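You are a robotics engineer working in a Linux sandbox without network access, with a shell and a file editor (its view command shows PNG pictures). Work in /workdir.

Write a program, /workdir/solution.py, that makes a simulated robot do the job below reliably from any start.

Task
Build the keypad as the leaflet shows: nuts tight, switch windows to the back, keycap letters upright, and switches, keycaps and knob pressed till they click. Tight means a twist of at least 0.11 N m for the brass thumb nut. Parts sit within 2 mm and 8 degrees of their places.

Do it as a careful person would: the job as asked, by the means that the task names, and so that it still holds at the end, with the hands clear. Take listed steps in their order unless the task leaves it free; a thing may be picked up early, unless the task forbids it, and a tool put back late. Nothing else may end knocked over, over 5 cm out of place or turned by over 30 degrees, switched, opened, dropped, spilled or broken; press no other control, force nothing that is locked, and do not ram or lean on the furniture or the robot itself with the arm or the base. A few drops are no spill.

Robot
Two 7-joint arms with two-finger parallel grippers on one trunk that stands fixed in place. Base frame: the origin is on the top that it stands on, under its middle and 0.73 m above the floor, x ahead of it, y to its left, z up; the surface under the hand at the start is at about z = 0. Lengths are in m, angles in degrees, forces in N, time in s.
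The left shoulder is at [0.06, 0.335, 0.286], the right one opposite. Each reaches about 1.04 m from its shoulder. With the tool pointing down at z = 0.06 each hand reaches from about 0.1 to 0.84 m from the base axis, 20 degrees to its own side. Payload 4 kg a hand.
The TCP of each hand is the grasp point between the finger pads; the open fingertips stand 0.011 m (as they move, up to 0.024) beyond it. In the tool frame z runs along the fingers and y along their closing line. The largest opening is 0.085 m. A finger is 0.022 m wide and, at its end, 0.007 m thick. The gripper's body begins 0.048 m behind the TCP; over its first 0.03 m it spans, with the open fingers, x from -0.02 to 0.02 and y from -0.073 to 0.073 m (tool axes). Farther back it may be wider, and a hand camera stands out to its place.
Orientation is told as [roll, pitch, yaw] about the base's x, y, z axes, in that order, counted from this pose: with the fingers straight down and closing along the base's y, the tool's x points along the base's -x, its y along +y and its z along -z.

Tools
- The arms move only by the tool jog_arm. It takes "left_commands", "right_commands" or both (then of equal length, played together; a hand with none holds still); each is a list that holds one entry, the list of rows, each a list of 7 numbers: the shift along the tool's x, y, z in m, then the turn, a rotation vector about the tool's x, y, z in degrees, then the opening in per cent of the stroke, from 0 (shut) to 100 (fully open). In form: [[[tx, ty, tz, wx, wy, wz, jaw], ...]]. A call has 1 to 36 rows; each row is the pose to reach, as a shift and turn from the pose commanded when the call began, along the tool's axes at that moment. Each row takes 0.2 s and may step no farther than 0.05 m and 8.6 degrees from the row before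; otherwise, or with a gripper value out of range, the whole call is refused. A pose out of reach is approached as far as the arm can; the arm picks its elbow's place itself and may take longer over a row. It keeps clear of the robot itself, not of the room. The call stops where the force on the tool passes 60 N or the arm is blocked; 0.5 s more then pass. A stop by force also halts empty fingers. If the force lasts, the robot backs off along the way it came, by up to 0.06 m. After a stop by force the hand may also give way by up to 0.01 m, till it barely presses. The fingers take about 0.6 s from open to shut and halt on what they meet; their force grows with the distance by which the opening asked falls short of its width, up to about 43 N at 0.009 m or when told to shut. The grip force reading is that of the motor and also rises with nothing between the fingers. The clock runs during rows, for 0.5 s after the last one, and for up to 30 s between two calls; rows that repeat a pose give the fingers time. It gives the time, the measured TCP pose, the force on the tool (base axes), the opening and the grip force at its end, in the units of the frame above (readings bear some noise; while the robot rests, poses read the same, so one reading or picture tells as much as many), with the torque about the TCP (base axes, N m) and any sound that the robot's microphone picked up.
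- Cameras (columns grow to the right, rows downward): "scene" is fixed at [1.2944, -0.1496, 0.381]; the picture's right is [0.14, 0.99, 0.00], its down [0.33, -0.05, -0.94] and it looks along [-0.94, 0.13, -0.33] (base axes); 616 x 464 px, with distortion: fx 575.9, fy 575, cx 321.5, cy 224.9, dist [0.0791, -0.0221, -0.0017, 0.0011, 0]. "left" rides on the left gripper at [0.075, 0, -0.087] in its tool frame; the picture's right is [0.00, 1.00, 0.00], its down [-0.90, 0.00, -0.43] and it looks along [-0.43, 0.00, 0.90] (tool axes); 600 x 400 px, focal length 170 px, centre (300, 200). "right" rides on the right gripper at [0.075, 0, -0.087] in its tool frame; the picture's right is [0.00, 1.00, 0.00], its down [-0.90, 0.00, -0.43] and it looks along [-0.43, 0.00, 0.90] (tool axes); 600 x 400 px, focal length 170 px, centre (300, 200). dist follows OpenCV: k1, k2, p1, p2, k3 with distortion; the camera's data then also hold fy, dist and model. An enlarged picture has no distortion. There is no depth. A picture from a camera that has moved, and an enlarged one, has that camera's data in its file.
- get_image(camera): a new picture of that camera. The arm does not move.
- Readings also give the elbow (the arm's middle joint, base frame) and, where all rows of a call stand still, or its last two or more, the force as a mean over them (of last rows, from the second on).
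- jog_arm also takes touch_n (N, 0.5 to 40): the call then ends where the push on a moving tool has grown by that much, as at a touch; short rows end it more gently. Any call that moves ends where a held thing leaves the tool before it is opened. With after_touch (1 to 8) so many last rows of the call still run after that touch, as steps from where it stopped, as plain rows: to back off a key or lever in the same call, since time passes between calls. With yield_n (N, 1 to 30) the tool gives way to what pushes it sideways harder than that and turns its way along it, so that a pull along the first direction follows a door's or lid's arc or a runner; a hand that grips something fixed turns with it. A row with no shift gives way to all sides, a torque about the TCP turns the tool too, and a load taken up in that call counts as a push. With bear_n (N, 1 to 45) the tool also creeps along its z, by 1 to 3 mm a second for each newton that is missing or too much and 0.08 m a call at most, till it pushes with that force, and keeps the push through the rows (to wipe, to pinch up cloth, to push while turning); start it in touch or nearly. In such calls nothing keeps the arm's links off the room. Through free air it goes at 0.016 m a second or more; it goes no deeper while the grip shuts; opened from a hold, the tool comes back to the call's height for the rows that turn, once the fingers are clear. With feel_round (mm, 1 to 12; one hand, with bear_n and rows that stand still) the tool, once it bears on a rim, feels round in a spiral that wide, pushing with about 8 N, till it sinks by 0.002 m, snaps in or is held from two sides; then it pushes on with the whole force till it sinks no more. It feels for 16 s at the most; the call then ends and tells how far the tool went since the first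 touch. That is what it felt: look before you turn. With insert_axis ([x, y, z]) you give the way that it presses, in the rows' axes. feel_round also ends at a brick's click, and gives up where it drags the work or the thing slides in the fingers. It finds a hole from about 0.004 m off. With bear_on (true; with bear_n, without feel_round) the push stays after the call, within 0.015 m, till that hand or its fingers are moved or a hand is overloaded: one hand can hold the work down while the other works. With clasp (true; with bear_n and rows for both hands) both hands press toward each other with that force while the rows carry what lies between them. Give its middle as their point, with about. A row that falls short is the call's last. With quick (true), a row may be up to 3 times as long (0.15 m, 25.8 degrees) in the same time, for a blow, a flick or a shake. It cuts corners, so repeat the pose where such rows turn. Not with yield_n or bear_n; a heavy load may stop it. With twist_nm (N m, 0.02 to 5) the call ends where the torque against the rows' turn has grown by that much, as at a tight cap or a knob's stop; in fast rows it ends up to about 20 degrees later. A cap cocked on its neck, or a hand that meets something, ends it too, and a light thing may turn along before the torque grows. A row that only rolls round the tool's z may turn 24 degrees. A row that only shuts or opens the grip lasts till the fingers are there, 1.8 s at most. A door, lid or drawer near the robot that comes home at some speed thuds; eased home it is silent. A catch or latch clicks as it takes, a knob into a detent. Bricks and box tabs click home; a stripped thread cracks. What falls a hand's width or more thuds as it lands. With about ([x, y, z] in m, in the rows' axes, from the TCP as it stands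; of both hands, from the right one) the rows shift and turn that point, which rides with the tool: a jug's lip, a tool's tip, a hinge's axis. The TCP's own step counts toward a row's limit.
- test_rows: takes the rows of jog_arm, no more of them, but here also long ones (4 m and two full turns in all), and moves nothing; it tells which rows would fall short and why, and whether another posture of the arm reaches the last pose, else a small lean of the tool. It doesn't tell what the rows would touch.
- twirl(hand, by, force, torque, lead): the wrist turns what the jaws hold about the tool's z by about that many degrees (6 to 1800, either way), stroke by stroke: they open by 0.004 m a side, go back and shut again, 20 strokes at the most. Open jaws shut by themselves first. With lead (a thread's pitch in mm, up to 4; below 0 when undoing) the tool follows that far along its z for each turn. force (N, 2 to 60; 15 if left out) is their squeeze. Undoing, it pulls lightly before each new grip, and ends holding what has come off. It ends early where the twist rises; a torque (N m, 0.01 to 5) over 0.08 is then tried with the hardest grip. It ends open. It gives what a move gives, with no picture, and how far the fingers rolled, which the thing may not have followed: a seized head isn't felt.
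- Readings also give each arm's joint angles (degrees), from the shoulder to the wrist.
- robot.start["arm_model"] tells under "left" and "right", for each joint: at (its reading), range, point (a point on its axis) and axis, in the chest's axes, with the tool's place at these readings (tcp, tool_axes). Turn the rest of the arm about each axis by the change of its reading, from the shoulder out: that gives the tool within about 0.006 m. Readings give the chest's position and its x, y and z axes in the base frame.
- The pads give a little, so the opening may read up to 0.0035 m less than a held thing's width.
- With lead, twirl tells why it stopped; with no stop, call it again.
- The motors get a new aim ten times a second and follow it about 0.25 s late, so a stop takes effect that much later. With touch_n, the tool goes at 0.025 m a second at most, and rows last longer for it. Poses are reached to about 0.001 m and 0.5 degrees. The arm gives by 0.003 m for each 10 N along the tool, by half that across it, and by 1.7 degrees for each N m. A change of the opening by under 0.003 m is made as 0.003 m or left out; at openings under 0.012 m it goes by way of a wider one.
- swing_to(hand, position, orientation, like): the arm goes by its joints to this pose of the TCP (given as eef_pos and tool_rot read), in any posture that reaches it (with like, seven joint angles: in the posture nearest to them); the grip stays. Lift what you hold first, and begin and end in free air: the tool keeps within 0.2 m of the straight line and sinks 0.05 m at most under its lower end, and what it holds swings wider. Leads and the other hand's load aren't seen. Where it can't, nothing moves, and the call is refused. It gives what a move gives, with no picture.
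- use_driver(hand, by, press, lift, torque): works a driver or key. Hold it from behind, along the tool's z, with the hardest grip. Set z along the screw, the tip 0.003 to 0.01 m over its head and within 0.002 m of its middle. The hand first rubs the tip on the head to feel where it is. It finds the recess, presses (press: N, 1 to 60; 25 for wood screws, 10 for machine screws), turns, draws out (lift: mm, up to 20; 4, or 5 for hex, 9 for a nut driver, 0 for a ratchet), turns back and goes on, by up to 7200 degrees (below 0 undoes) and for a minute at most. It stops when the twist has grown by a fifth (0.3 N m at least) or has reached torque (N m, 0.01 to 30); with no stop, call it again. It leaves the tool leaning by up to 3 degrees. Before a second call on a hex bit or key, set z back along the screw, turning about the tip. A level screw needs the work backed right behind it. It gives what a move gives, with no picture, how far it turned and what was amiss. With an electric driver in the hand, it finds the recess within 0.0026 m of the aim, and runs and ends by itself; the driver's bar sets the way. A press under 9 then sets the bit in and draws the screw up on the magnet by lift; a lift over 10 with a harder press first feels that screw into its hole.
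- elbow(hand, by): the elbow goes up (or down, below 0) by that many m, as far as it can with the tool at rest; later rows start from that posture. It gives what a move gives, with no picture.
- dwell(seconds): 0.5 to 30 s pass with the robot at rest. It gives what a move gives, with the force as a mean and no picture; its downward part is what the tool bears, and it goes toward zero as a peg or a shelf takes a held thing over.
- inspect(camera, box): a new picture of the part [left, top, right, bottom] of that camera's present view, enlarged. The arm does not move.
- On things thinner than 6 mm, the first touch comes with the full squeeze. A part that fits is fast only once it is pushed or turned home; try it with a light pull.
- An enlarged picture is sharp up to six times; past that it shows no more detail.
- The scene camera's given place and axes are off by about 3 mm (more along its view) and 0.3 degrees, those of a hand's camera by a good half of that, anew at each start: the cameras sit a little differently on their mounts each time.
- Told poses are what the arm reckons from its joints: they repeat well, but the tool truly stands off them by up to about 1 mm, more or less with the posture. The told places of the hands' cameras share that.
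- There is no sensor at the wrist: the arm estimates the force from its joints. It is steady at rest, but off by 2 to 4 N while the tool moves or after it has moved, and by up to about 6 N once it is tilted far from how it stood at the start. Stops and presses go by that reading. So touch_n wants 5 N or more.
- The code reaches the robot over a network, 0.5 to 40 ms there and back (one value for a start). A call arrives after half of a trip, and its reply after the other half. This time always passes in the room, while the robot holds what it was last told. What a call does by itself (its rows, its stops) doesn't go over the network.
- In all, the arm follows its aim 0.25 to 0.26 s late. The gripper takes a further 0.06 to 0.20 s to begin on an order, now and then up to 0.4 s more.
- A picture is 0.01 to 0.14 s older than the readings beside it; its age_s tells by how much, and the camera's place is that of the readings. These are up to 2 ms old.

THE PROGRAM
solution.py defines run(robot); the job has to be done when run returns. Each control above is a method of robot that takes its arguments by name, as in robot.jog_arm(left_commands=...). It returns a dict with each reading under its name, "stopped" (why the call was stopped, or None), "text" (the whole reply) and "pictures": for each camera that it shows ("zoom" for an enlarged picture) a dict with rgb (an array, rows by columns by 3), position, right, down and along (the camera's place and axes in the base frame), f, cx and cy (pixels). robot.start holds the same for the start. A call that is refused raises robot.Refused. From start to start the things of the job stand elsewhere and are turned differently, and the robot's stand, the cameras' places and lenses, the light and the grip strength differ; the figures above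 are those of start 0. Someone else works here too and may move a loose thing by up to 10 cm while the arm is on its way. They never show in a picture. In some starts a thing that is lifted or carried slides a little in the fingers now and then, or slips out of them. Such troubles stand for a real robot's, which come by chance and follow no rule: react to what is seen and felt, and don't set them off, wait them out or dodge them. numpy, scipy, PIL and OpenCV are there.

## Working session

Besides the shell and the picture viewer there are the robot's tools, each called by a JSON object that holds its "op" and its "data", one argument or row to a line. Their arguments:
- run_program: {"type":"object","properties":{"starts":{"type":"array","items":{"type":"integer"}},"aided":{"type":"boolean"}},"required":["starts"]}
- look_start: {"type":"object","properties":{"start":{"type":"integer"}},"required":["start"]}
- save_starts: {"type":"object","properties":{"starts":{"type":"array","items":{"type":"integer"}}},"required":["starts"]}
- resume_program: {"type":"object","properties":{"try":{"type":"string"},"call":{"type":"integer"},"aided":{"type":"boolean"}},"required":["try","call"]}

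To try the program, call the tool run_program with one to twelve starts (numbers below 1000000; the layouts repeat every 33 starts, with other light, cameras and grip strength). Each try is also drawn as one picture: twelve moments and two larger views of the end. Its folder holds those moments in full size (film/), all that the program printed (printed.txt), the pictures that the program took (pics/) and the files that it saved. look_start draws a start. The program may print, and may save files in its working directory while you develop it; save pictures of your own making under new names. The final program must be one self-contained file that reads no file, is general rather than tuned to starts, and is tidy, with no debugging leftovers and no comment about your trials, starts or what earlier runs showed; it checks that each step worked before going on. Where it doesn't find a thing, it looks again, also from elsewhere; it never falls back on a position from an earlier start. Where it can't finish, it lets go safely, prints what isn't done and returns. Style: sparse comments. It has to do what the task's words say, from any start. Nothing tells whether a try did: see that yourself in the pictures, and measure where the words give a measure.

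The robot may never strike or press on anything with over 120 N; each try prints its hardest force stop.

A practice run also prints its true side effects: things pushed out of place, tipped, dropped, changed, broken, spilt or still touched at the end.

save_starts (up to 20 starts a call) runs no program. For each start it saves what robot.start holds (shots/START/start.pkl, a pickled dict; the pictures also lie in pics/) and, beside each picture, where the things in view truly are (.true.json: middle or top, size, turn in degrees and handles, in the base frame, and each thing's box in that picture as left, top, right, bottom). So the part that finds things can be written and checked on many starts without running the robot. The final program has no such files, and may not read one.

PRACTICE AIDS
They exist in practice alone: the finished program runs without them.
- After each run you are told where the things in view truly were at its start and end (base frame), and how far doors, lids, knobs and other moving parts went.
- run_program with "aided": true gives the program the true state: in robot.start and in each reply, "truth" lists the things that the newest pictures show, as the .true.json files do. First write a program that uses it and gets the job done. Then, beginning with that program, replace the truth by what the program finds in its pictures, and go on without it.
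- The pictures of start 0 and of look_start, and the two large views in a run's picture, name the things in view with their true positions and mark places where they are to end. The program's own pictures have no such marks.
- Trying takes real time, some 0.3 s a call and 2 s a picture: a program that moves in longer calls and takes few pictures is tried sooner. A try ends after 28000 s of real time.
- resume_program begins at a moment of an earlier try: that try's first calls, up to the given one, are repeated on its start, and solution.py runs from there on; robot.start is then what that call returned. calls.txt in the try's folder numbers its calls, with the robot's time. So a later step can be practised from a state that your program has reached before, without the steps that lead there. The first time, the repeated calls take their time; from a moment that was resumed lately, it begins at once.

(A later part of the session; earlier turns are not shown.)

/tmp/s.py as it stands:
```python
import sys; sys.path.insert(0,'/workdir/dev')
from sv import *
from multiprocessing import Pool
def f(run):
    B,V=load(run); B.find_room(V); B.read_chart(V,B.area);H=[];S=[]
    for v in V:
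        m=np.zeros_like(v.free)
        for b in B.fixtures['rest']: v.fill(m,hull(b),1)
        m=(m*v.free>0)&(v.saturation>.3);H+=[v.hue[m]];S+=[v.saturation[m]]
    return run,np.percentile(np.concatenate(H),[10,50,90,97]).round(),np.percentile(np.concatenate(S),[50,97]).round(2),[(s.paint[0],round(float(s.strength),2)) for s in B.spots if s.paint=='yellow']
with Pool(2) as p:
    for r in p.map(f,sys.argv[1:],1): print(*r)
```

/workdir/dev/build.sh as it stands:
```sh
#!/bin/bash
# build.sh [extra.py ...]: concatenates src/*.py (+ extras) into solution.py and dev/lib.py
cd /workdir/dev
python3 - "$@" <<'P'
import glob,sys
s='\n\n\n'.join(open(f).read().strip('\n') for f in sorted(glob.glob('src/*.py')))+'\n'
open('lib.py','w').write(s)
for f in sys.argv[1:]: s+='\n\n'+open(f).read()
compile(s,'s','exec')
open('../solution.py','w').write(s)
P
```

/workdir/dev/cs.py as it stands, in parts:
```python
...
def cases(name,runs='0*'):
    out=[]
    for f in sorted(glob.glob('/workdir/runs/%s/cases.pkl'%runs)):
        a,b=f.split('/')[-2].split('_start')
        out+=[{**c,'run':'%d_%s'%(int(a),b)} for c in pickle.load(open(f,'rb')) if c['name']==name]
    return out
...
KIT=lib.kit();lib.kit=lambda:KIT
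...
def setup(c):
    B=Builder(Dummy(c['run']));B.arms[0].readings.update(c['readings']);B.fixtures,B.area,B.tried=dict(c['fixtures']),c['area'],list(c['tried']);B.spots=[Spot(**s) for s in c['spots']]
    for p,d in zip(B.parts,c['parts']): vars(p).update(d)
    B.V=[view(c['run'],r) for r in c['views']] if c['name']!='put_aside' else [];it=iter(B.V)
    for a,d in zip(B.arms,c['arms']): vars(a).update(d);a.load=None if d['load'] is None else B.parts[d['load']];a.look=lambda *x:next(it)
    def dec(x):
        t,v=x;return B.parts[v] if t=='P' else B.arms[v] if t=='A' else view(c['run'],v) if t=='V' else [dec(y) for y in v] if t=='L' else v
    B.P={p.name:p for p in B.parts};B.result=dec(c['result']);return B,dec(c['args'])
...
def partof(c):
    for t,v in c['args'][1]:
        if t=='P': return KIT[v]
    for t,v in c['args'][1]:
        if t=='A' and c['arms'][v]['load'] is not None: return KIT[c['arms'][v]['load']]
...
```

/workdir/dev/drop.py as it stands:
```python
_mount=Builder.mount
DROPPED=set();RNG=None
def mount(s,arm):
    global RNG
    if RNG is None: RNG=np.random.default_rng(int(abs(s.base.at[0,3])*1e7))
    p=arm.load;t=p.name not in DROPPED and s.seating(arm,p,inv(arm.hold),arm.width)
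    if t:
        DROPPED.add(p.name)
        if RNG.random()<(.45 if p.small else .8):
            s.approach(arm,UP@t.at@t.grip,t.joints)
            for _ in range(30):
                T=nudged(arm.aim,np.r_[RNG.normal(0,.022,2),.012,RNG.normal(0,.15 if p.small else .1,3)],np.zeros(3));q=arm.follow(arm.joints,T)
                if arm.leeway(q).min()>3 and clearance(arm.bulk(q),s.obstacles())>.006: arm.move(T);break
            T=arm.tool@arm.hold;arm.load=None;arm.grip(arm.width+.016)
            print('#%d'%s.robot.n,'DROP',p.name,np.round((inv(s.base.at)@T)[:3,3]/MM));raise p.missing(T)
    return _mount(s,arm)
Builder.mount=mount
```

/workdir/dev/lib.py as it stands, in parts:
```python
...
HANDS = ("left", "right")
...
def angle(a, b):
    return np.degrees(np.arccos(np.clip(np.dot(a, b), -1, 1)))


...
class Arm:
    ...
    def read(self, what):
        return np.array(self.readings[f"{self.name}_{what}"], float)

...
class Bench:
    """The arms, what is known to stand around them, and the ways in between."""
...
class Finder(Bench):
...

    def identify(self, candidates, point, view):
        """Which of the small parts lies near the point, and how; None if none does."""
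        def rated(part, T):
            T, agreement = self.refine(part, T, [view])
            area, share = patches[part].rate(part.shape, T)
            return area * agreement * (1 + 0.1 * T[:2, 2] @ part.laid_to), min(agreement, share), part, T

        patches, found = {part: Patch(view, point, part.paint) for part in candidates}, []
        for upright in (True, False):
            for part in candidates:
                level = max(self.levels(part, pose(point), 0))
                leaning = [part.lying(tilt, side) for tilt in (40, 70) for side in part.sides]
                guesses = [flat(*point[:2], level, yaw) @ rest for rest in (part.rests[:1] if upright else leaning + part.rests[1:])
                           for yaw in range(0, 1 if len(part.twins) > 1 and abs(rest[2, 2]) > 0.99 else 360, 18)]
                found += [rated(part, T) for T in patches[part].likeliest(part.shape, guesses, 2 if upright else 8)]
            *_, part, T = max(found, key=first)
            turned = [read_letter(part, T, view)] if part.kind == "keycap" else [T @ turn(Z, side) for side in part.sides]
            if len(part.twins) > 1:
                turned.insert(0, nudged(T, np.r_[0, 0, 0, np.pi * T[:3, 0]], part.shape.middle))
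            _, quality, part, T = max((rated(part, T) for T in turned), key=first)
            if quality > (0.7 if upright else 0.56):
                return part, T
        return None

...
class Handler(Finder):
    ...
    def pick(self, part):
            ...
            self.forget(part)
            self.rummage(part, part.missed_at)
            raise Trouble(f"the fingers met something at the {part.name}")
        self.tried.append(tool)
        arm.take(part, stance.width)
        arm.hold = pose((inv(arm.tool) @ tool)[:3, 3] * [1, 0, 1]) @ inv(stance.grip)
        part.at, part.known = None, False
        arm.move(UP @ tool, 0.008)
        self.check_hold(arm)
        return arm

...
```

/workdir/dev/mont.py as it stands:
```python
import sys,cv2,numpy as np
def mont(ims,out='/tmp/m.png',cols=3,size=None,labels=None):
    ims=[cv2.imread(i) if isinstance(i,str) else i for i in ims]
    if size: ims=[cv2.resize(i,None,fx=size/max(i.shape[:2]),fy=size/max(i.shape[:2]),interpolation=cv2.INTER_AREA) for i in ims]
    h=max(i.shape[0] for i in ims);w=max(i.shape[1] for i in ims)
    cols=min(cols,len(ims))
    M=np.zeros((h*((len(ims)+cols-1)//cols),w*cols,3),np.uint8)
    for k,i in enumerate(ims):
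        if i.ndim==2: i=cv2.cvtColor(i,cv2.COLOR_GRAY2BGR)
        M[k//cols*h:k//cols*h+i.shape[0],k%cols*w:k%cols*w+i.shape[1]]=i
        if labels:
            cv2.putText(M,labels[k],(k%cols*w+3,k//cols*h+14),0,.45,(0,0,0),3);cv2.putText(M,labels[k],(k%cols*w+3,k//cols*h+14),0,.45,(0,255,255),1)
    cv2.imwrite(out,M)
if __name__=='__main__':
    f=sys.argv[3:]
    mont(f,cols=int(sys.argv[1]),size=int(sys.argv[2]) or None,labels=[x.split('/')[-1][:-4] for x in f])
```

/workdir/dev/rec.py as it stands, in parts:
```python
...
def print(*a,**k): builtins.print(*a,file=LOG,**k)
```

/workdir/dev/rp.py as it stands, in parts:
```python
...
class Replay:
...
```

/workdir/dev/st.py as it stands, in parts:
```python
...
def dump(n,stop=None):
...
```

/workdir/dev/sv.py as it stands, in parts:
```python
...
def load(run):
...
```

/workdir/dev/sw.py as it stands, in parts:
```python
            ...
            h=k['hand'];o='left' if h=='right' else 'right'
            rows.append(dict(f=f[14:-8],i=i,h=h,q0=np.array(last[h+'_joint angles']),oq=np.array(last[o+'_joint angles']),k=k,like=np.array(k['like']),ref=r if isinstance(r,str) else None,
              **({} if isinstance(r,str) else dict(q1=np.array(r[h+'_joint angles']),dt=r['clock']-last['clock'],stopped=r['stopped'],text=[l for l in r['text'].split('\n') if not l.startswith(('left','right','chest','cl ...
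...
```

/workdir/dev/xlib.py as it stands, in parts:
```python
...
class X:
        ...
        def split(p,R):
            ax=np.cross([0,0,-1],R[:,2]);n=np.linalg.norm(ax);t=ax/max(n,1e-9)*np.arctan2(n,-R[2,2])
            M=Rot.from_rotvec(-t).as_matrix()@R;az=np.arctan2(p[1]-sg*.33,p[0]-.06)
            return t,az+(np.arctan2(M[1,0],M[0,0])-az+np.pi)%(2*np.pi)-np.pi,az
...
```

```bash
cd /workdir/dev; bash build.sh; cat > pa.py <<'P'
from cs import *
import collections
np.set_printoptions(precision=0,suppress=True,linewidth=200)
def tilt(T): 
    u=T[2,:3];return '%3.0f@%4.0f'%(angle(u,Z),np.degrees(np.arctan2(-u[1],-u[0])))
out=[]
for f in sorted(glob.glob('/workdir/runs/*/cases.pkl')):
    run=f.split('/')[-2]
    if run<'034': continue
    C=pickle.load(open(f,'rb'));log=open(f[:-9]+'log.txt').read().split('\n')
    for l in log:
        if ' put_aside' in l and '!!' not in l:
            n=int(l.split()[0][1:]);h=[c for c in C if c['name']=='check_hold' and c['n']<n]
            if len(h)<2: continue
            c=h[-1];p=partof(c)
            if not p.small: continue
            k=c['args'][1][0][1];T=c['arms'][k]['aim']@c['arms'][k]['hold']
            nx=[d for d in C if d['name']=='identify' and d['n']>n and d['result'][0]=='L' and KIT[d['result'][1][0][1]] is p]
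            pl=[d for d in C if d['name']=='plan' and d['n']<n][-1]
            T0=pl['parts'][KIT.index(p)]['at']
            a,b=run.split('_start');out.append({**h[-2],'run':'%d_%s'%(int(a),b)})
            q=c['readings'][HANDS[k]+'_joint angles'];q0=h[-2]['readings'][HANDS[k]+'_joint angles']
            if p.kind=='switch': print(run[1:3],b,n,p.name[:4],'from',tilt(T0),'ax','xy'[int(abs(c['arms'][k]['hold'][1,1])>.7)],'rel',tilt(T),'lean %2.0f'%angle(c['arms'][k]['aim'][:3,2],-Z),'q6 %3.0f %3.0f'%(q0[5],q[5]),'->',tilt(nx[0]['result'][1][1][1]) if nx else None)
pickle.dump(out,open('pa.pkl','wb'));print(len(out))
P
python3 pa.py
```

```text
34 135 429 blue from   0@  29 ax y rel   0@  28 lean 10 q6  69  26 ->   0@-108
34 135 447 blue from   0@-108 ax y rel   0@-160 lean  1 q6  44  45 ->   0@ 137
34 136 516 yell from 104@  -0 ax y rel  15@   0 lean 66 q6  41 -64 -> 104@ -90
34 136 546 yell from 104@ -90 ax x rel  15@ -90 lean 66 q6  44 -89 -> 104@ -90
34 136 569 yell from 104@ -90 ax x rel 104@ -90 lean 23 q6  57  32 -> 104@ -90
34 136 589 yell from 104@ -90 ax x rel  15@ -90 lean 66 q6  34 -89 -> 104@ -90
34 136 619 yell from 104@ -90 ax x rel  30@ -90 lean 70 q6  45 -94 ->  30@ -90
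34 136 642 yell from  30@ -90 ax x rel   0@  11 lean 10 q6  56  45 ->  30@ -90
34 136 661 yell from  30@ -90 ax x rel   0@ 125 lean  9 q6  75  29 ->   0@  22
34 136 737 red  from 104@ -90 ax x rel  15@ -90 lean 25 q6  66  80 -> 104@ -90
34 136 757 red  from 104@ -90 ax x rel  15@ -90 lean 65 q6  65 -89 -> 104@ -90
34 136 780 red  from 104@ -90 ax x rel 104@ -90 lean 23 q6  57  32 -> 104@ -90
34 136 802 red  from 104@ -90 ax x rel  15@ -90 lean 66 q6  34 -89 -> 104@ -90
34 136 825 red  from 104@ -90 ax x rel 104@ -90 lean 23 q6  57  32 -> 104@ -90
34 136 848 red  from 104@ -90 ax x rel  15@ -90 lean 66 q6  34 -77 -> 104@ -90
34 136 872 red  from 104@ -90 ax x rel  30@ -90 lean 70 q6  51 -68 ->  30@ -90
34 136 922 purp from   0@  90 ax y rel   0@ 136 lean  2 q6  69  45 -> 104@   0
34 136 941 purp from 104@   0 ax y rel  15@  -0 lean 64 q6  38 -88 ->  30@ -90
34 140 479 yell from   0@  74 ax y rel   0@ 142 lean  1 q6  34  53 ->   0@ -89
34 140 497 yell from   0@ -89 ax y rel   0@ -94 lean  1 q6  54  58 ->   0@ -84
34 141 637 yell from   0@-163 ax x rel   0@ -10 lean 10 q6  39  43 ->   0@ 106
34 141 655 yell from   0@ 106 ax y rel   0@  72 lean  1 q6  37  37 ->   0@ 131
34 141 758 purp from   0@  -9 ax x rel   0@ -72 lean 11 q6  61  44 ->   0@-128
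34 145 407 gree from  54@ -90 ax x rel   0@ -65 lean 22 q6  79  47 ->   0@-110
34 145 451 yell from   0@  78 ax y rel   0@-169 lean  1 q6  46  43 -> 104@   0
34 145 481 yell from 104@   0 ax y rel  30@   0 lean 58 q6  50 -55 ->  75@   0
34 145 503 yell from  75@   0 ax y rel   0@ 147 lean 10 q6 -62  37 ->   0@ 102
34 145 551 blue from 104@  -0 ax y rel  15@  -0 lean 64 q6  58 -62 ->  23@ -23
34 158 480 blue from 142@ -90 ax x rel 104@ -90 lean  6 q6  60  47 -> 104@ -90
34 158 499 blue from 104@ -90 ax x rel  30@ -90 lean 51 q6  45 -48 ->  30@ -90
34 158 520 blue from  30@ -90 ax x rel   0@ 121 lean  0 q6  81  44 ->   0@ 149
34 158 538 blue from   0@ 149 ax y rel   0@ 113 lean  1 q6  44  45 ->   0@ 173
34 158 613 purp from   0@  -6 ax y rel   0@ 134 lean 20 q6  53  44 ->   0@ 136
34 162 493 red  from   0@ -90 ax y rel   0@-145 lean 20 q6  62  80 ->   0@ -43
34 162 542 purp from   0@ 149 ax y rel   0@ -81 lean  0 q6  68  46 ->  30@ -90
34 163 466 blue from   0@-178 ax x rel   0@ -11 lean  1 q6  32  51 ->   0@-127
35 0 650 yell from   0@ -12 ax y rel   0@  99 lean  1 q6  68  57 ->   0@ -91
35 0 708 blue from 142@ 180 ax y rel 104@-180 lean 15 q6 -19  34 -> 104@ 180
35 0 728 blue from 104@ 180 ax y rel  30@ 180 lean 48 q6  30  86 -> 104@ 180
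35 0 749 blue from 104@ 180 ax y rel  30@-180 lean 48 q6  43  86 -> 104@-180
35 0 768 blue from 104@-180 ax y rel  30@-180 lean 48 q6  43  86 ->  30@ -90
35 0 788 blue from  30@ -90 ax x rel   0@-170 lean  1 q6  91  47 ->   0@   4
35 0 865 purp from   0@-114 ax y rel   0@ 107 lean  0 q6  39  41 ->   0@  51
35 12 449 gree from 142@  -0 ax y rel 104@   0 lean  7 q6  83  42 -> 104@  90
35 12 470 gree from 104@  90 ax x rel  30@  90 lean 49 q6  36  38 ->  68@  -1
35 12 495 gree from  74@  -0 ax y rel  15@   0 lean 46 q6  47  61 ->  30@ -90
35 12 563 yell from  53@-122 ax x rel  15@ -90 lean 43 q6  49  54 ->  30@ -90
35 12 582 yell from  30@ -90 ax x rel   0@ 124 lean  1 q6  53  47 ->   0@-141
35 12 680 red  from  79@  49 ax x rel  78@  49 lean  0 q6  50  43 -> 104@ 180
35 12 700 red  from 104@ 180 ax y rel  15@ 180 lean 53 q6  44 -49 ->  30@ -90
35 12 767 purp from 104@ -90 ax x rel 104@ -90 lean  3 q6  52  37 -> 104@ -90
35 12 786 purp from 104@ -90 ax x rel  15@ -90 lean 66 q6  33 -64 -> 104@ -90
35 12 808 purp from 104@ -90 ax x rel  15@ -90 lean 66 q6  72 -64 -> 104@ -90
35 12 857 purp from 104@ -90 ax x rel  15@ -90 lean 66 q6  50 -64 -> 104@ -90
35 12 878 purp from 104@ -90 ax x rel  15@ -90 lean 66 q6  72 -64 -> 104@ -90
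35 12 904 purp from 104@ -90 ax x rel  30@ -90 lean 30 q6 -40  92 ->  30@ -90
35 14 491 gree from   0@ 122 ax x rel   0@-120 lean  2 q6  60  38 ->   0@ 120
35 14 654 blue from   0@  26 ax x rel   0@ -54 lean 40 q6  36  70 ->   0@ 144
35 14 722 red  from  30@ -90 ax y rel  30@ -90 lean  0 q6  56  36 ->  30@ -90
35 14 770 purp from   0@ -62 ax y rel   0@  73 lean  1 q6  38  38 ->   0@ -76
35 18 774 yell from   0@ -45 ax y rel   0@-123 lean 40 q6  37  60 ->   0@ -53
35 18 848 red  from   0@-160 ax y rel   0@ 138 lean 50 q6  34  68 ->   0@ -97
35 28 639 red  from  95@ -29 ax x rel 104@  -0 lean 29 q6  59  28 -> 104@-180
35 28 659 red  from 104@-180 ax y rel  15@ 180 lean 53 q6  57  90 ->  30@ -90
35 31 564 yell from  12@ -41 ax y rel   0@  70 lean  0 q6  27  42 ->   0@ -66
35 31 608 blue from   0@-160 ax x rel   0@-109 lean  2 q6  32  44 ->   0@-140
35 7 468 gree from   0@ -40 ax y rel   0@  84 lean 30 q6  43  62 ->   0@-110
35 7 573 yell from 104@   0 ax y rel  15@   0 lean 63 q6  52  80 ->  23@ -23
35 7 622 yell from  57@  60 ax x rel  15@  90 lean 45 q6  60  86 ->  30@ -90
35 7 641 yell from  30@ -90 ax x rel   0@ 119 lean  0 q6  44  40 ->   0@ -50
35 7 741 red  from  43@ -50 ax x rel  42@ -50 lean  0 q6  57  41 ->  30@ -90
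37 204 500 gree from 104@ -90 ax x rel  15@ -90 lean 66 q6  68  76 -> 104@ -90
37 204 522 gree from 104@ -90 ax x rel  15@ -90 lean 66 q6  42  75 -> 104@ -90
37 204 542 gree from 104@ -90 ax x rel  15@ -90 lean 66 q6  42  75 -> 104@ -90
37 204 563 gree from 104@ -90 ax x rel  30@ -90 lean 40 q6 -11  48 ->  30@ -90
37 204 633 blue from 142@ -90 ax x rel 104@ -90 lean  4 q6  55  40 -> 104@ -90
37 204 652 blue from 104@ -90 ax x rel  15@ -90 lean 66 q6  34  76 ->  30@ -90
37 204 673 blue from  30@ -90 ax x rel   0@ -48 lean  1 q6  46  45 ->   0@ -91
37 204 721 red  from   0@  97 ax y rel   0@  39 lean 16 q6  71  57 ->  30@ -90
37 205 479 gree from   0@ 119 ax y rel   0@ -36 lean 30 q6  43  64 ->   0@-176
37 205 524 yell from   0@-120 ax x rel   0@-179 lean 19 q6  52  38 ->   0@  79
37 205 638 purp from   0@ -87 ax y rel   0@-125 lean  1 q6  59  46 ->   0@  54
37 209 342 gree from   0@ 131 ax x rel   0@  36 lean 45 q6  51  73 ->   0@  51
37 209 415 blue from   0@-158 ax x rel   0@-123 lean  1 q6  40  39 ->   0@-153
37 209 463 red  from   0@  74 ax x rel   0@  88 lean 21 q6  56  11 ->   0@ -75
37 210 339 gree from   0@ 151 ax y rel   0@ -59 lean  1 q6  54  37 ->   0@-104
37 211 533 yell from   0@ 103 ax y rel   0@ -45 lean  2 q6  46  42 ->   0@-135
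37 211 581 blue from 104@  -0 ax y rel  30@   0 lean 53 q6  58  31 ->  76@   1
37 211 608 blue from  75@   0 ax y rel   0@ -40 lean 20 q6  90  53 ->   0@ 157
37 212 374 gree from   0@ 137 ax y rel   0@ 138 lean  5 q6  60  29 ->  30@ -90
37 212 452 blue from   0@  89 ax x rel   0@-103 lean 37 q6  36  68 ->   0@ -98
37 213 411 yell from 104@  90 ax x rel 104@  90 lean  5 q6  22  40 -> 104@   0
37 213 457 yell from  30@ -90 ax x rel   0@ -73 lean 20 q6  68  54 ->   0@-172
37 214 468 gree from 142@-180 ax y rel 104@-180 lean 47 q6  52  89 -> 104@-180
37 214 488 gree from 104@-180 ax y rel  15@ 180 lean 63 q6  32  88 ->  30@ -90
37 214 564 blue from   0@   0 ax y rel   0@-117 lean  1 q6  75  55 ->  30@ -90
37 214 583 blue from  30@ -90 ax x rel   0@-107 lean  0 q6  78  34 ->   0@ 163
37 215 471 gree from 104@ -90 ax x rel 104@ -90 lean 43 q6  82  61 -> 104@ -90
37 215 492 gree from 104@ -90 ax x rel  30@ -90 lean 50 q6  48  70 ->  30@ -90
37 215 510 gree from  30@ -90 ax x rel   0@  75 lean 20 q6  30  11 ->   0@ -28
37 215 554 yell from   0@ -84 ax y rel   0@ 109 lean 11 q6  64  36 ->   0@ -79
37 215 649 red  from 104@   0 ax y rel  15@  -0 lean 53 q6  37  41 ->  30@ -90
37 216 435 yell from   0@-120 ax y rel   0@ 141 lean 40 q6  37  58 ->   0@ -57
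37 216 506 red  from   0@-141 ax y rel   0@ 168 lean 49 q6  35  68 ->   0@-112
41 217 448 blue from 104@   0 ax y rel 104@   0 lean  7 q6  46  35 -> 104@   0
41 217 468 blue from 104@   0 ax y rel  30@  -0 lean 49 q6  41  70 ->  75@  -0
41 217 488 blue from  75@  -0 ax y rel   0@  60 lean 58 q6  48  89 ->   0@-176
41 218 605 purp from 104@-180 ax y rel  15@-180 lean 64 q6  51 -58 ->  30@ -90
41 219 396 gree from   0@ -95 ax y rel   0@ 165 lean  6 q6  22  53 ->   0@  44
41 219 431 gree from 104@   0 ax y rel  30@   0 lean 50 q6  54  91 ->  75@  -0
41 219 455 gree from  75@  -0 ax y rel   0@ 161 lean 29 q6  45  59 ->  30@ -90
41 220 515 yell from 104@  90 ax x rel  30@  90 lean 61 q6  86  89 -> 115@  19
41 220 549 yell from 142@  90 ax x rel 104@  90 lean  4 q6  77  55 -> 104@  90
41 220 568 yell from 104@  90 ax x rel  15@  90 lean 45 q6  52  85 -> 104@ -90
41 220 596 yell from 104@ -90 ax x rel  15@ -90 lean 65 q6  78  90 -> 104@ -90
41 220 616 yell from 104@ -90 ax x rel  15@ -90 lean 66 q6  68  91 -> 104@ -90
41 220 638 yell from 104@ -90 ax x rel  15@ -90 lean 66 q6  68  90 -> 104@ -90
41 220 659 yell from 104@ -90 ax x rel  15@ -90 lean 66 q6  69  91 -> 104@ -90
41 220 678 yell from 104@ -90 ax x rel  15@ -90 lean 42 q6  82  89 -> 142@ -90
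41 220 705 yell from 142@ -90 ax x rel 104@ -90 lean  5 q6  65  52 -> 104@ -90
41 220 726 yell from 104@ -90 ax x rel  30@ -90 lean 50 q6  43  92 ->  30@ -90
41 220 746 yell from  30@ -90 ax x rel   0@-175 lean  0 q6  58  58 ->   0@-112
41 221 374 gree from   0@-173 ax y rel   0@  63 lean  1 q6  48  44 ->   0@ 107
41 223 600 red  from 104@-180 ax y rel  30@ 180 lean 43 q6  69  77 -> 104@ 180
41 223 619 red  from 104@ 180 ax y rel  15@ 180 lean 53 q6  66  87 ->  30@ -90
41 224 420 blue from 142@ -90 ax x rel 104@ -90 lean 16 q6  49  58 -> 104@ -90
41 224 439 blue from 104@ -90 ax x rel  15@ -90 lean 66 q6  34 -64 ->  30@ -90
41 224 461 blue from  30@ -90 ax x rel   0@  94 lean  1 q6  80  44 ->   0@  64
41 224 532 purp from   0@  51 ax y rel   0@ -95 lean 20 q6  53  42 ->   0@-157
41 225 433 yell from   0@-110 ax x rel   0@ 178 lean 11 q6  79  53 ->  30@ -90
41 225 452 yell from  30@ -90 ax x rel   0@  78 lean  1 q6  80  43 ->   0@ -85
41 225 470 yell from   0@ -85 ax y rel   0@ 127 lean  1 q6  42  41 ->   0@  71
41 225 534 blue from 104@ -90 ax x rel  30@ -90 lean 50 q6  63  75 ->  30@ -90
41 225 575 blue from  75@   0 ax y rel   0@ -77 lean 30 q6  86  60 ->  30@ -90
41 225 593 blue from  30@ -90 ax x rel   0@  66 lean 21 q6  25  63 ->   0@  44
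41 225 642 red  from   0@-167 ax x rel   0@  35 lean 20 q6  65  41 ->   0@-135
41 238 344 gree from   0@ 165 ax y rel   0@  13 lean 30 q6  43  62 ->   0@-113
41 238 390 yell from   0@-155 ax x rel   0@ -39 lean 20 q6  51  40 ->   0@   6
47 239 507 red  from 104@ -90 ax x rel  30@ -90 lean 50 q6  71  82 ->  30@ -90
47 240 394 yell from   0@ 108 ax x rel   0@-173 lean 10 q6  39  43 ->   0@ 143
47 240 503 purp from   0@   9 ax x rel   0@-106 lean 10 q6  61  44 ->   0@-114
47 242 344 gree from   0@ 148 ax x rel   0@ -79 lean 45 q6  51  92 ->   0@ 146
47 242 441 yell from   0@ -85 ax y rel   0@  69 lean  1 q6  75  39 ->  30@ -90
47 242 459 yell from  30@ -90 ax x rel   0@ 177 lean  1 q6  85  40 ->   0@ 153
47 242 477 yell from   0@ 153 ax y rel   0@ -62 lean  0 q6  40  39 ->  30@ -90
47 242 496 yell from  30@ -90 ax x rel   0@-160 lean  0 q6  62  46 ->   0@ -10
47 242 549 blue from   0@  11 ax x rel   0@ 147 lean  1 q6  41  39 ->   0@  97
47 242 601 red  from   0@ -43 ax x rel   0@ -62 lean 30 q6  32  51 ->   0@-144
47 244 415 yell from   0@ -50 ax y rel   0@-104 lean  1 q6  45  42 ->   0@  46
47 244 458 blue from 104@   0 ax y rel  15@  -0 lean 64 q6  58 -62 ->  30@ -90
47 244 478 blue from  30@ -90 ax x rel   0@  95 lean 12 q6  29  50 ->   0@ -36
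47 245 583 blue from   0@  85 ax x rel   0@-151 lean 39 q6  36  69 ->   0@ -89
47 245 602 blue from   0@ -89 ax y rel   0@-153 lean  1 q6  38  33 ->  30@ -90
47 245 621 blue from  30@ -90 ax x rel   0@  73 lean  1 q6  54  49 ->   0@-110
47 245 655 blue from 104@  -0 ax y rel  30@   0 lean 50 q6  85  68 -> 142@  90
47 245 674 blue from 142@  90 ax x rel 104@  90 lean  6 q6  61  55 -> 104@  90
47 245 695 blue from 104@  90 ax x rel  15@  90 lean 46 q6  51  56 -> 104@ -90
47 245 737 blue from  30@ -90 ax x rel   0@ -77 lean  0 q6  64  38 ->   0@  42
47 267 460 gree from 104@-180 ax y rel  15@-180 lean 64 q6  43 -60 ->  30@ -90
47 267 482 gree from  30@ -90 ax x rel   0@-105 lean 10 q6  81  41 ->   0@  81
47 267 551 blue from   0@  44 ax y rel   0@  46 lean 11 q6  69  26 ->   0@-107
49 248 380 gree from 104@ -90 ax x rel  30@ -90 lean 30 q6  72  61 ->  30@ -90
49 248 422 yell from   0@-157 ax y rel   0@ -29 lean 10 q6  65  29 ->   0@ -24
49 248 468 blue from   0@ -51 ax y rel   0@ 122 lean  1 q6  68  46 ->   0@  70
49 249 406 yell from   0@-100 ax y rel   0@  -4 lean 38 q6  37  57 ->   0@ -89
49 249 479 red  from   0@ 161 ax y rel   0@ -14 lean 49 q6  35  65 ->   0@ -57
49 250 739 red  from  75@ -90 ax x rel   0@ 174 lean 41 q6  84  65 ->   0@-105
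49 251 563 purp from 104@-180 ax y rel  15@ 180 lean 63 q6  51  69 ->  30@ -90
49 252 395 yell from   0@-133 ax x rel   0@  28 lean  2 q6  24  46 ->  30@ -90
49 252 415 yell from  30@ -90 ax x rel   0@ 114 lean  2 q6  62  44 ->   0@ 106
49 252 514 purp from   0@-115 ax y rel   0@-125 lean  1 q6  43  43 ->   0@-123
49 273 466 yell from   0@   4 ax x rel   0@ 154 lean 10 q6  39  51 ->   0@ -95
296
```

```bash
cd /workdir/dev; sed -e "s/if p.kind=='switch': print(run\[1:3\],b,n,p.name\[:4\]/if p.kind!='switch' and angle(T0[:3,2],Z)>5: print(run[1:3],b,n,p.kind[:4]/" pa.py > /tmp/pa2.py; cp /tmp/pa2.py pa2.py; python3 pa2.py; cat > sw4.py <<'P'
import pickle,numpy as np
from lib import *
from rp import Replay
np.set_printoptions(precision=0,suppress=True,linewidth=200)
B=Bench(Replay('49_250'));print(B.arms[0].limits.T)
rows=[r for r in pickle.load(open('swings.pkl','rb')) if r['f']>'028']
for k,r in enumerate(rows):
    p=np.linspace(r['q0'],r['like'],40);r['d56']=np.hypot(90-np.abs(p[:,4]),p[:,5]).min();r['d26']=np.hypot(p[:,1],p[:,5]).min();r['d23']=np.hypot(p[:,1],90-np.abs(p[:,2])).min()
    r['clean']=rows[k-1]['f']==r['f'] and rows[k-1]['i']==r['i']-1 and rows[k-1]['h']==r['h']
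    if not r['ref']: r['res']=r['dt']-np.abs(r['q0']-r['q1']).max()/20-.7
E=[0,10,20,25,30,35,40,45,50,55,60,70,999]
for a,b in zip(E,E[1:]):
    s=[r for r in rows if a<=r['d56']<b and r['d26']>20];c=[r['res'] for r in s if r['clean'] and not r['ref']]
    print(a,b,len(s),'refused',sum(bool(r['ref']) for r in s),'clean',len(c),np.round(sorted(c)[-4:],1).tolist())
for r in rows:
    if r['ref'] and r['d56']>30 or not r['ref'] and r['clean'] and r['res']>.9 and not r['stopped']: print(r['f'],r['i'],r['q0'],r['like'],'%.0f %.0f %.0f'%(r['d56'],r['d26'],r['d23']),r['ref'] and 'REF' or '%.1f'%r['res'])
P
python3 sw4.py
```

```text
34 135 679 knob from  92@  91 ax y rel  15@-180 lean 43 q6  55  78 ->  38@ -79
34 135 732 knob from 180@ 166 ax y rel  90@   0 lean 29 q6 -58  91 ->  90@ -90
34 135 752 knob from  90@ -90 ax y rel   0@  95 lean 59 q6  60 -59 ->   0@ -17
34 137 616 keyc from 180@-173 ax y rel 105@   0 lean 64 q6  70 -87 -> 105@  -0
34 137 637 keyc from 105@  -0 ax y rel  15@   0 lean 66 q6  64  41 ->   0@-139
34 141 843 keyc from 180@ 102 ax y rel 105@-180 lean 63 q6  49 -60 -> 105@-180
34 141 873 keyc from 105@-180 ax y rel  15@-180 lean 66 q6  81 -90 ->   0@ 168
34 141 1044 keyc from 180@-138 ax y rel 105@-180 lean 64 q6  55 -62 -> 105@-180
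34 141 1068 keyc from 105@-180 ax y rel  15@-180 lean 46 q6  84  40 ->   0@-103
35 14 843 keyc from 180@-102 ax x rel 105@ -90 lean 64 q6  72 -84 -> 105@   0
35 14 864 keyc from 105@   0 ax y rel  30@   0 lean 51 q6  76  69 ->   0@  12
35 14 941 keyc from 105@-180 ax y rel 105@-180 lean 11 q6  51  42 -> 105@  90
35 14 960 keyc from 105@  90 ax x rel  30@  90 lean 51 q6  41  80 ->   0@ -82
35 14 1089 keyc from 105@ -90 ax x rel  30@ -90 lean 31 q6  77  75 ->   0@ -42
35 18 589 nut from  90@ -90 ax y rel  30@   0 lean 29 q6  12  72 ->   0@-111
35 18 943 keyc from 180@ 118 ax x rel 105@ -90 lean 29 q6  47  78 -> 105@ 180
35 18 963 keyc from 105@ 180 ax y rel  30@ 180 lean 52 q6  37  65 ->   0@ 153
35 18 1080 keyc from 180@ -71 ax y rel 105@ 180 lean 64 q6  77  84 -> 105@  -0
35 18 1101 keyc from 105@  -0 ax y rel  30@   0 lean 52 q6  41  76 ->   0@  54
35 18 1247 knob from  93@  90 ax y rel  15@ 180 lean 51 q6  39  76 ->  45@ -99
35 18 1305 knob from 180@-126 ax y rel  90@   0 lean 29 q6  82  78 ->  90@ -90
35 18 1325 knob from  90@ -90 ax y rel  15@-180 lean 44 q6  40  71 ->   0@ 109
35 28 366 nut from  90@ -90 ax y rel  90@  -0 lean  3 q6  48  40 ->  90@ -90
35 28 386 nut from  90@ -90 ax y rel  15@-180 lean 43 q6  37  39 ->   0@-157
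35 28 874 keyc from 180@ 147 ax y rel 105@ 180 lean 64 q6  41 -61 -> 105@ -90
35 28 898 keyc from 105@ -90 ax x rel  30@ -90 lean 51 q6  85  32 ->   0@  32
35 28 971 keyc from  30@   0 ax y rel   0@-163 lean 28 q6  38  59 ->   0@  62
35 31 895 keyc from 180@ -87 ax y rel 105@-180 lean 64 q6  39  47 -> 105@-180
35 31 919 keyc from 105@-180 ax y rel  15@-180 lean 66 q6  52 -83 -> 114@ -86
35 7 366 nut from  89@  92 ax y rel  15@ 180 lean 35 q6  86  62 ->   0@ 104
35 7 854 keyc from 105@ -90 ax x rel 105@ -90 lean  0 q6  65  42 -> 105@ -90
35 7 874 keyc from 105@ -90 ax x rel  30@ -90 lean 52 q6  39  74 ->   0@ -40
35 7 992 keyc from 180@ -48 ax y rel 105@-180 lean 44 q6  54  71 -> 105@   0
35 7 1011 keyc from 105@   0 ax y rel  30@  -0 lean 52 q6  42  73 -> 105@  90
35 7 1031 keyc from 105@  90 ax x rel 105@  90 lean  9 q6  68  47 ->   0@ 138
37 212 691 keyc from 105@  -0 ax y rel 105@  -0 lean 11 q6  67  61 -> 180@ 167
37 212 710 keyc from 180@ 167 ax x rel 105@ -90 lean 66 q6  45  80 -> 105@   0
37 212 743 keyc from 105@  -0 ax y rel  15@  -0 lean 66 q6  65  55 ->   0@ 121
41 220 1075 knob from  55@ -79 ax y rel   0@-180 lean  0 q6  87  52 ->   2@  -3
41 220 1161 knob from 175@  28 ax y rel  90@   0 lean 40 q6  84  89 ->  47@ -76
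41 220 1188 knob from  56@ -68 ax y rel  15@-180 lean 55 q6  69  84 ->   1@-147
41 220 1265 knob from  90@ -90 ax y rel   0@  24 lean 50 q6  88  68 ->   0@ -47
41 223 286 nut from  88@  87 ax y rel  30@-180 lean 60 q6  35  62 ->   0@-142
41 238 562 keyc from 105@ -90 ax x rel  30@ -90 lean 52 q6  92  88 ->   0@  36
41 238 672 keyc from 180@ 157 ax y rel 105@ 180 lean 64 q6  57  91 -> 105@   0
41 238 693 keyc from 105@   0 ax y rel  15@   0 lean 44 q6  65  70 ->   0@  17
47 240 683 keyc from 180@ 118 ax y rel 105@ 180 lean 54 q6  49 -53 -> 105@-180
47 240 706 keyc from 105@-180 ax y rel  15@ 180 lean 52 q6  82  40 ->   0@  38
49 273 719 keyc from 180@-127 ax y rel 105@-180 lean 64 q6  56 -63 -> 105@-180
49 273 741 keyc from 105@-180 ax y rel  30@-180 lean 31 q6  84  62 ->   0@ -21
296
[[-175. -126. -175.    2. -175. -117. -175.]
 [ 175.  126.  175.  145.  175.  117.  175.]]
0 10 3 refused 2 clean 0 []
10 20 7 refused 3 clean 3 [0.0, 0.0, 0.1]
20 25 21 refused 5 clean 6 [0.0, 0.0, 0.1, 0.9]
25 30 27 refused 5 clean 10 [0.2, 0.3, 0.4, 0.4]
30 35 17 refused 5 clean 5 [-0.0, 0.0, 0.1, 0.1]
35 40 28 refused 1 clean 10 [0.1, 0.2, 0.9, 0.9]
40 45 34 refused 1 clean 7 [0.1, 0.2, 0.4, 0.9]
45 50 62 refused 1 clean 7 [0.0, 0.1, 0.1, 0.7]
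50 55 84 refused 2 clean 13 [0.5, 0.7, 0.8, 0.9]
55 60 110 refused 0 clean 13 [0.3, 0.5, 0.5, 2.2]
60 70 285 refused 0 clean 25 [0.1, 0.2, 0.4, 1.4]
70 999 11712 refused 1 clean 886 [0.7, 0.8, 0.8, 1.0]
029_start0 242 [ 53.  26. -13. 123.  36.  34.  72.] [ -2.  72. -42.  75.   5.  90. 136.] 64 43 79 1.4
030_start62 1281 [ 55.  27.   1.  65.  -1.  68. -84.] [ 54.  34.  -0.  75.  -0.  51. -84.] 104 61 93 1.0
031_start65 594 [ 43.  25. -22.  93.  30.  21.  66.] [ 34.  54.  -1. 121.  55. -56.  -5.] 50 31 73 REF
031_start65 619 [ 46.  43.  -2.  62. -15.  67.  55.] [ 23.  45.   1. 115. -65.  52. -16.] 58 69 98 2.2
031_start65 857 [  56.   56.  -51.   85. -133.  -62.  -10.] [ 34.  42. -49. 107. -49. -13.  55.] 32 44 58 REF
032_start106 276 [ 69.  54.   0. 116. -77. -57.  11.] [ 60.  39.  15. 100. -44.  24. -19.] 33 43 85 REF
032_start106 329 [ 22.  20. -10. 100. -52. -17.  15.] [-25. -20.   0. 100.   0.  50.  16.] 41 9 83 REF
033_start81 607 [-100.   38.   -0.  130.  -11.   51.   -4.] [ 0.  8.  0. 98.  0. 74. 26.] 94 64 90 REF
033_start98 777 [-31.  23. -53. 134.  50.  -4.  69.] [-15.  54.   1. 126. 107. -61.  -1.] 31 23 43 REF
033_start98 882 [  57.   56.  -50.   85. -133.  -62.  -10.] [ 34.  42. -49. 108. -49. -13.  55.] 32 44 58 REF
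034_start135 722 [ 16.  10.  -2. 131.  67. -21.  -3.] [35. 19. -1. 73. 24. 54.  2.] 30 13 89 REF
034_start136 607 [ 40.  39.   1.  98.  -6.  45. -65.] [ 62.  45. -16.  96. -81. -59.  -6.] 42 42 87 REF
034_start136 797 [ 66.  37.  -8. 109. -32. -18.  40.] [  68.   65.  -22.   96. -107.  -91.   14.] 53 41 90 0.9
034_start136 839 [ 64.  37. -10. 108. -34. -18.  43.] [  68.   65.  -22.   96. -107.  -90.   15.] 52 41 88 REF
034_start141 862 [ 50.  52.  -9.  70. -12.  38.  26.] [ 71.  48. -17.  88. -78. -48.  17.] 39 50 88 REF
034_start145 472 [ 34.  41.   1.  95. -18.  50. -57.] [ 21.   1.   0. 136.  32.  -4. -30.] 58 3 90 REF
034_start145 498 [ 28.   7.  -0. 116.  52. -14.  48.] [ 50.  37.  -2. 105.  17.  37.  95.] 40 13 90 1.0
035_start12 788 [-31.  34.  -0. 118.  70. -37.   7.] [-25. -20.   0. 100.   0.  50.   8.] 39 9 90 1.2
035_start12 880 [-31.  34.  -0. 118.  69. -36.   8.] [-25. -20.   0. 100.   0.  50.   8.] 39 10 90 1.2
035_start31 914 [ 57.  11. -13. 105. -30. -16.  28.] [ 65.  63. -22. 104. -87. -84.  16.] 56 19 78 1.4
037_start213 425 [ 61.  32.  -7. 123.  58.  32.  50.] [  78.   75.   20.   54.   34.   87. -129.] 45 46 89 REF
047_start240 672 [ 56.  33.  -2. 118.   7.  49.   7.] [ 39.   1.  -1. 120.  51.  -3.  -2.] 40 2 89 REF
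047_start267 455 [ 40.  36.  -2. 104.  54.  -9.  35.] [ 23.  57.  -0. 115.  71. -61.  -8.] 37 37 95 0.9
049_start273 708 [73. 43. -1. 90.  8. 56. 30.] [ 24.   9.  -0. 140.  78. -34.   8.] 30 20 90 REF
```

```bash
cd /workdir/dev; cat reg.py; cat fake.py; wc fuzz.py drop.py
```

```text
"""regression on archived cases: python3 - runs name... < reg.py"""
from cs import *
def dd(A,B): return None if A is None or B is None else np.round(np.array(apart(A,B))*[1e3,1],1)
def f(c):
    B,a=setup(c);p=partof(c)
    try: r=getattr(B,c['name'])(*a)
    except Trouble as e: r=str(e)
    except StopIteration: return tag(c)+' views'
    o=B.result;n=c['name'];head='%s %s %s'%(tag(c),n,p and p.name)
    if isinstance(r,str)!=isinstance(o,str): return '%s old %s new %s'%(head,o if isinstance(o,str) else 'ok',r if isinstance(r,str) else 'ok')
    if isinstance(r,str): return
    if n=='identify':
        if not r and not o: return
        if not r or not o: return '%s old %s new %s'%(head,o and o[0].name,r and r[0].name)
        d=dd(r[1],o[1]);d[1]*=len(r[0].twins)==1
        if r[0] is not o[0] or d[0]>1 or d[1]>3: return '%s %s %s %s'%(head,o[0].name,r[0].name,d)
    if n=='locate' and (dd(r,o) is None or dd(r,o)[0]>.5): return '%s %s %s'%(head,dd(r,o),r is not None)
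    if n=='review' and (dd(p.at,c['after'][KIT.index(p)])>[.7,3]).any(): return '%s %s'%(head,dd(p.at,c['after'][KIT.index(p)]))
    if n=='check_hold':
        d=dd(a[0].hold,c['holds'][B.arms.index(a[0])])
        if d[0]>.4 or d[1]>2: return '%s %s'%(head,d)
    if n=='sight_keypad':
        A,O=B.base.at,c['after'][0];d=np.round([norm((A-O)[:2,3])*1e3,heading(A)-heading(O)],1)
        if d[0]>.6 or abs(d[1])>.4: return '%s %s'%(head,d)
    if n=='height' and abs(r-o)>.0005: return '%s old %.1f new %.1f'%(head,o*1e3,r*1e3)
for n in sys.argv[2:]:
    C=[c for c in cases(n,sys.argv[1]) if os.path.exists(folder(c['run'])+'/jpg') and (not os.environ.get('K') or n=='identify' and any(os.environ['K'] in KIT[v].name for _,v in c['args'][1][0][1]) or partof(c) and os.environ['K'] in partof(c).name)];print(n,len(C))
    for l in pmap(f,C):
        if l: print('  ',l)
"""kinematic fake: planner test on all layouts"""
from rp import *
import lib
from lib import *
from lay import things
from cu import tname
import time
class Fake:
    class Refused(Exception): pass
    def __init__(s,k): s.start=pickle.load(open(f'/workdir/shots/{k}/start.pkl','rb'))
def setq(a,q):
    assert np.isfinite(q).all() and a.leeway(q).min()>0,('unreachable',a.name,q)
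    T=a.frames(q)[7];r=a.readings;r[a.name+'_joint angles']=q;r[a.name+'_eef_pos']=T[:3,3];r[a.name+'_tool_rot']=Rotation.from_matrix((T@DOWN)[:3,:3]).as_euler('xyz',degrees=True);a.aim=T
def jog(a,poses,op=None,**o):
    for T in poses: setq(a,a.follow(a.joints,T))
    a.readings[a.name+'_gripper_width']=a.width if a.load else a.asked;return dict(stopped=None,text='',heard='snap')
def sw(a,q,T=None): a.readings['clock']+=np.abs(q-a.joints).max()/18+1;setq(a,q)
Arm.jog=jog;Arm.swing=sw;Arm.look=lambda *a:None;Arm.tighten=lambda *a:True
class FB(Builder):
    def survey(s):
        for a in s.arms: setq(a,np.array([22.5,18,0,75,0,87,-22.]))
    def find(s,p):
        if p.at is None: p.at=s.last;s.spots=[]
        s.vantage(p.middle,.19 if p.small else .24);p.known=True
    def let_go(s,a,T,pl): s.last=T;Builder.let_go(s,a,T,pl)
    def forget(s,p): p.known=False
    def study(s,sp): s.spots.remove(sp)
    def review(s,*a): pass
    def check_hold(s,a,*x): a.readings[a.name+'_gripper_width']=a.width
    def sight_keypad(s,*a): pass
    def height(s,*a): return 0
    def put_aside(s,a,*x):
        p=a.load;g=inv(a.hold);Builder.put_aside(s,a,*x);t=angle(s.last[:3,2],Z);s.msg.append('%s p%.0f>t%.0f'%(p.name[:9],angle(g[:3,2],-Z),t))
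        if t<35: p.at=flat(*s.last[:2,3],0,heading(s.last))
def make(k):
    B=FB(Fake(k));B.msg=[];T=things(k);B.arms[0].readings['clock']=0
    for t in T:
        P=flat(*t['centre'][:2],0,t['yaw'])
        if t['name']=='keypad leaflet':
            wall=turn(Z,90*round(t['yaw']/90));wall=wall@shift(y=max(wall[:3,1]@P[:3,3]+WALL,B.arms[0].shoulder[1]+.09))
            B.fixtures.update(leaflet=placed(P,LEAFLET,3*MM),wall=placed(wall,bulk(3000,(0,500),(0,2000))))
        if t['name']=='black parts block': B.fixtures['block']=placed(P,BLOCK)
        if t['name']=='board rest': B.fixtures['rest']=placed(P,REST)
    rng=np.random.default_rng(k)
    for p in B.parts:
        t=[t for t in T if t['name']==tname(p)]
        if t:
            t=t[0];T.remove(t);tilt=t['tilt']*p.small
            p.at=flat(*t['centre'][:2],max(t['foot_top_z'][0],0)+.016*(t['tilt']>1 and not p.small),t['yaw'])@p.lying(tilt,0)
    for p in B.parts:
        if p.at is None: p.at=flat(*list(B.sites(p))[4][0][:3,3],rng.uniform(0,360))
    return B
def one(k):
    B=make(k);lib.print=lambda m:'built' in str(m) or B.msg.append(str(m)[:50]);t0=time.time()
    try: B.survey();B.build();B.finish()
    except AssertionError as e:
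        import traceback;B.msg.append(str(e)+str([f.name for f in traceback.extract_tb(e.__traceback__)][2:-2]))
    return '%d cpu%.0f sw%.0f %s %s'%(k,time.time()-t0,B.arms[0].readings['clock'],[p.name for p in B.parts if not p.done][:1],list(dict.fromkeys(B.msg)))
if __name__=='__main__':
    from multiprocessing import Pool
    for r in Pool(2).imap(one,[int(a) for a in sys.argv[1:]] or range(33)): print(r,flush=True)
  33  157 1983 fuzz.py
  17   47  882 drop.py
  50  204 2865 total
```

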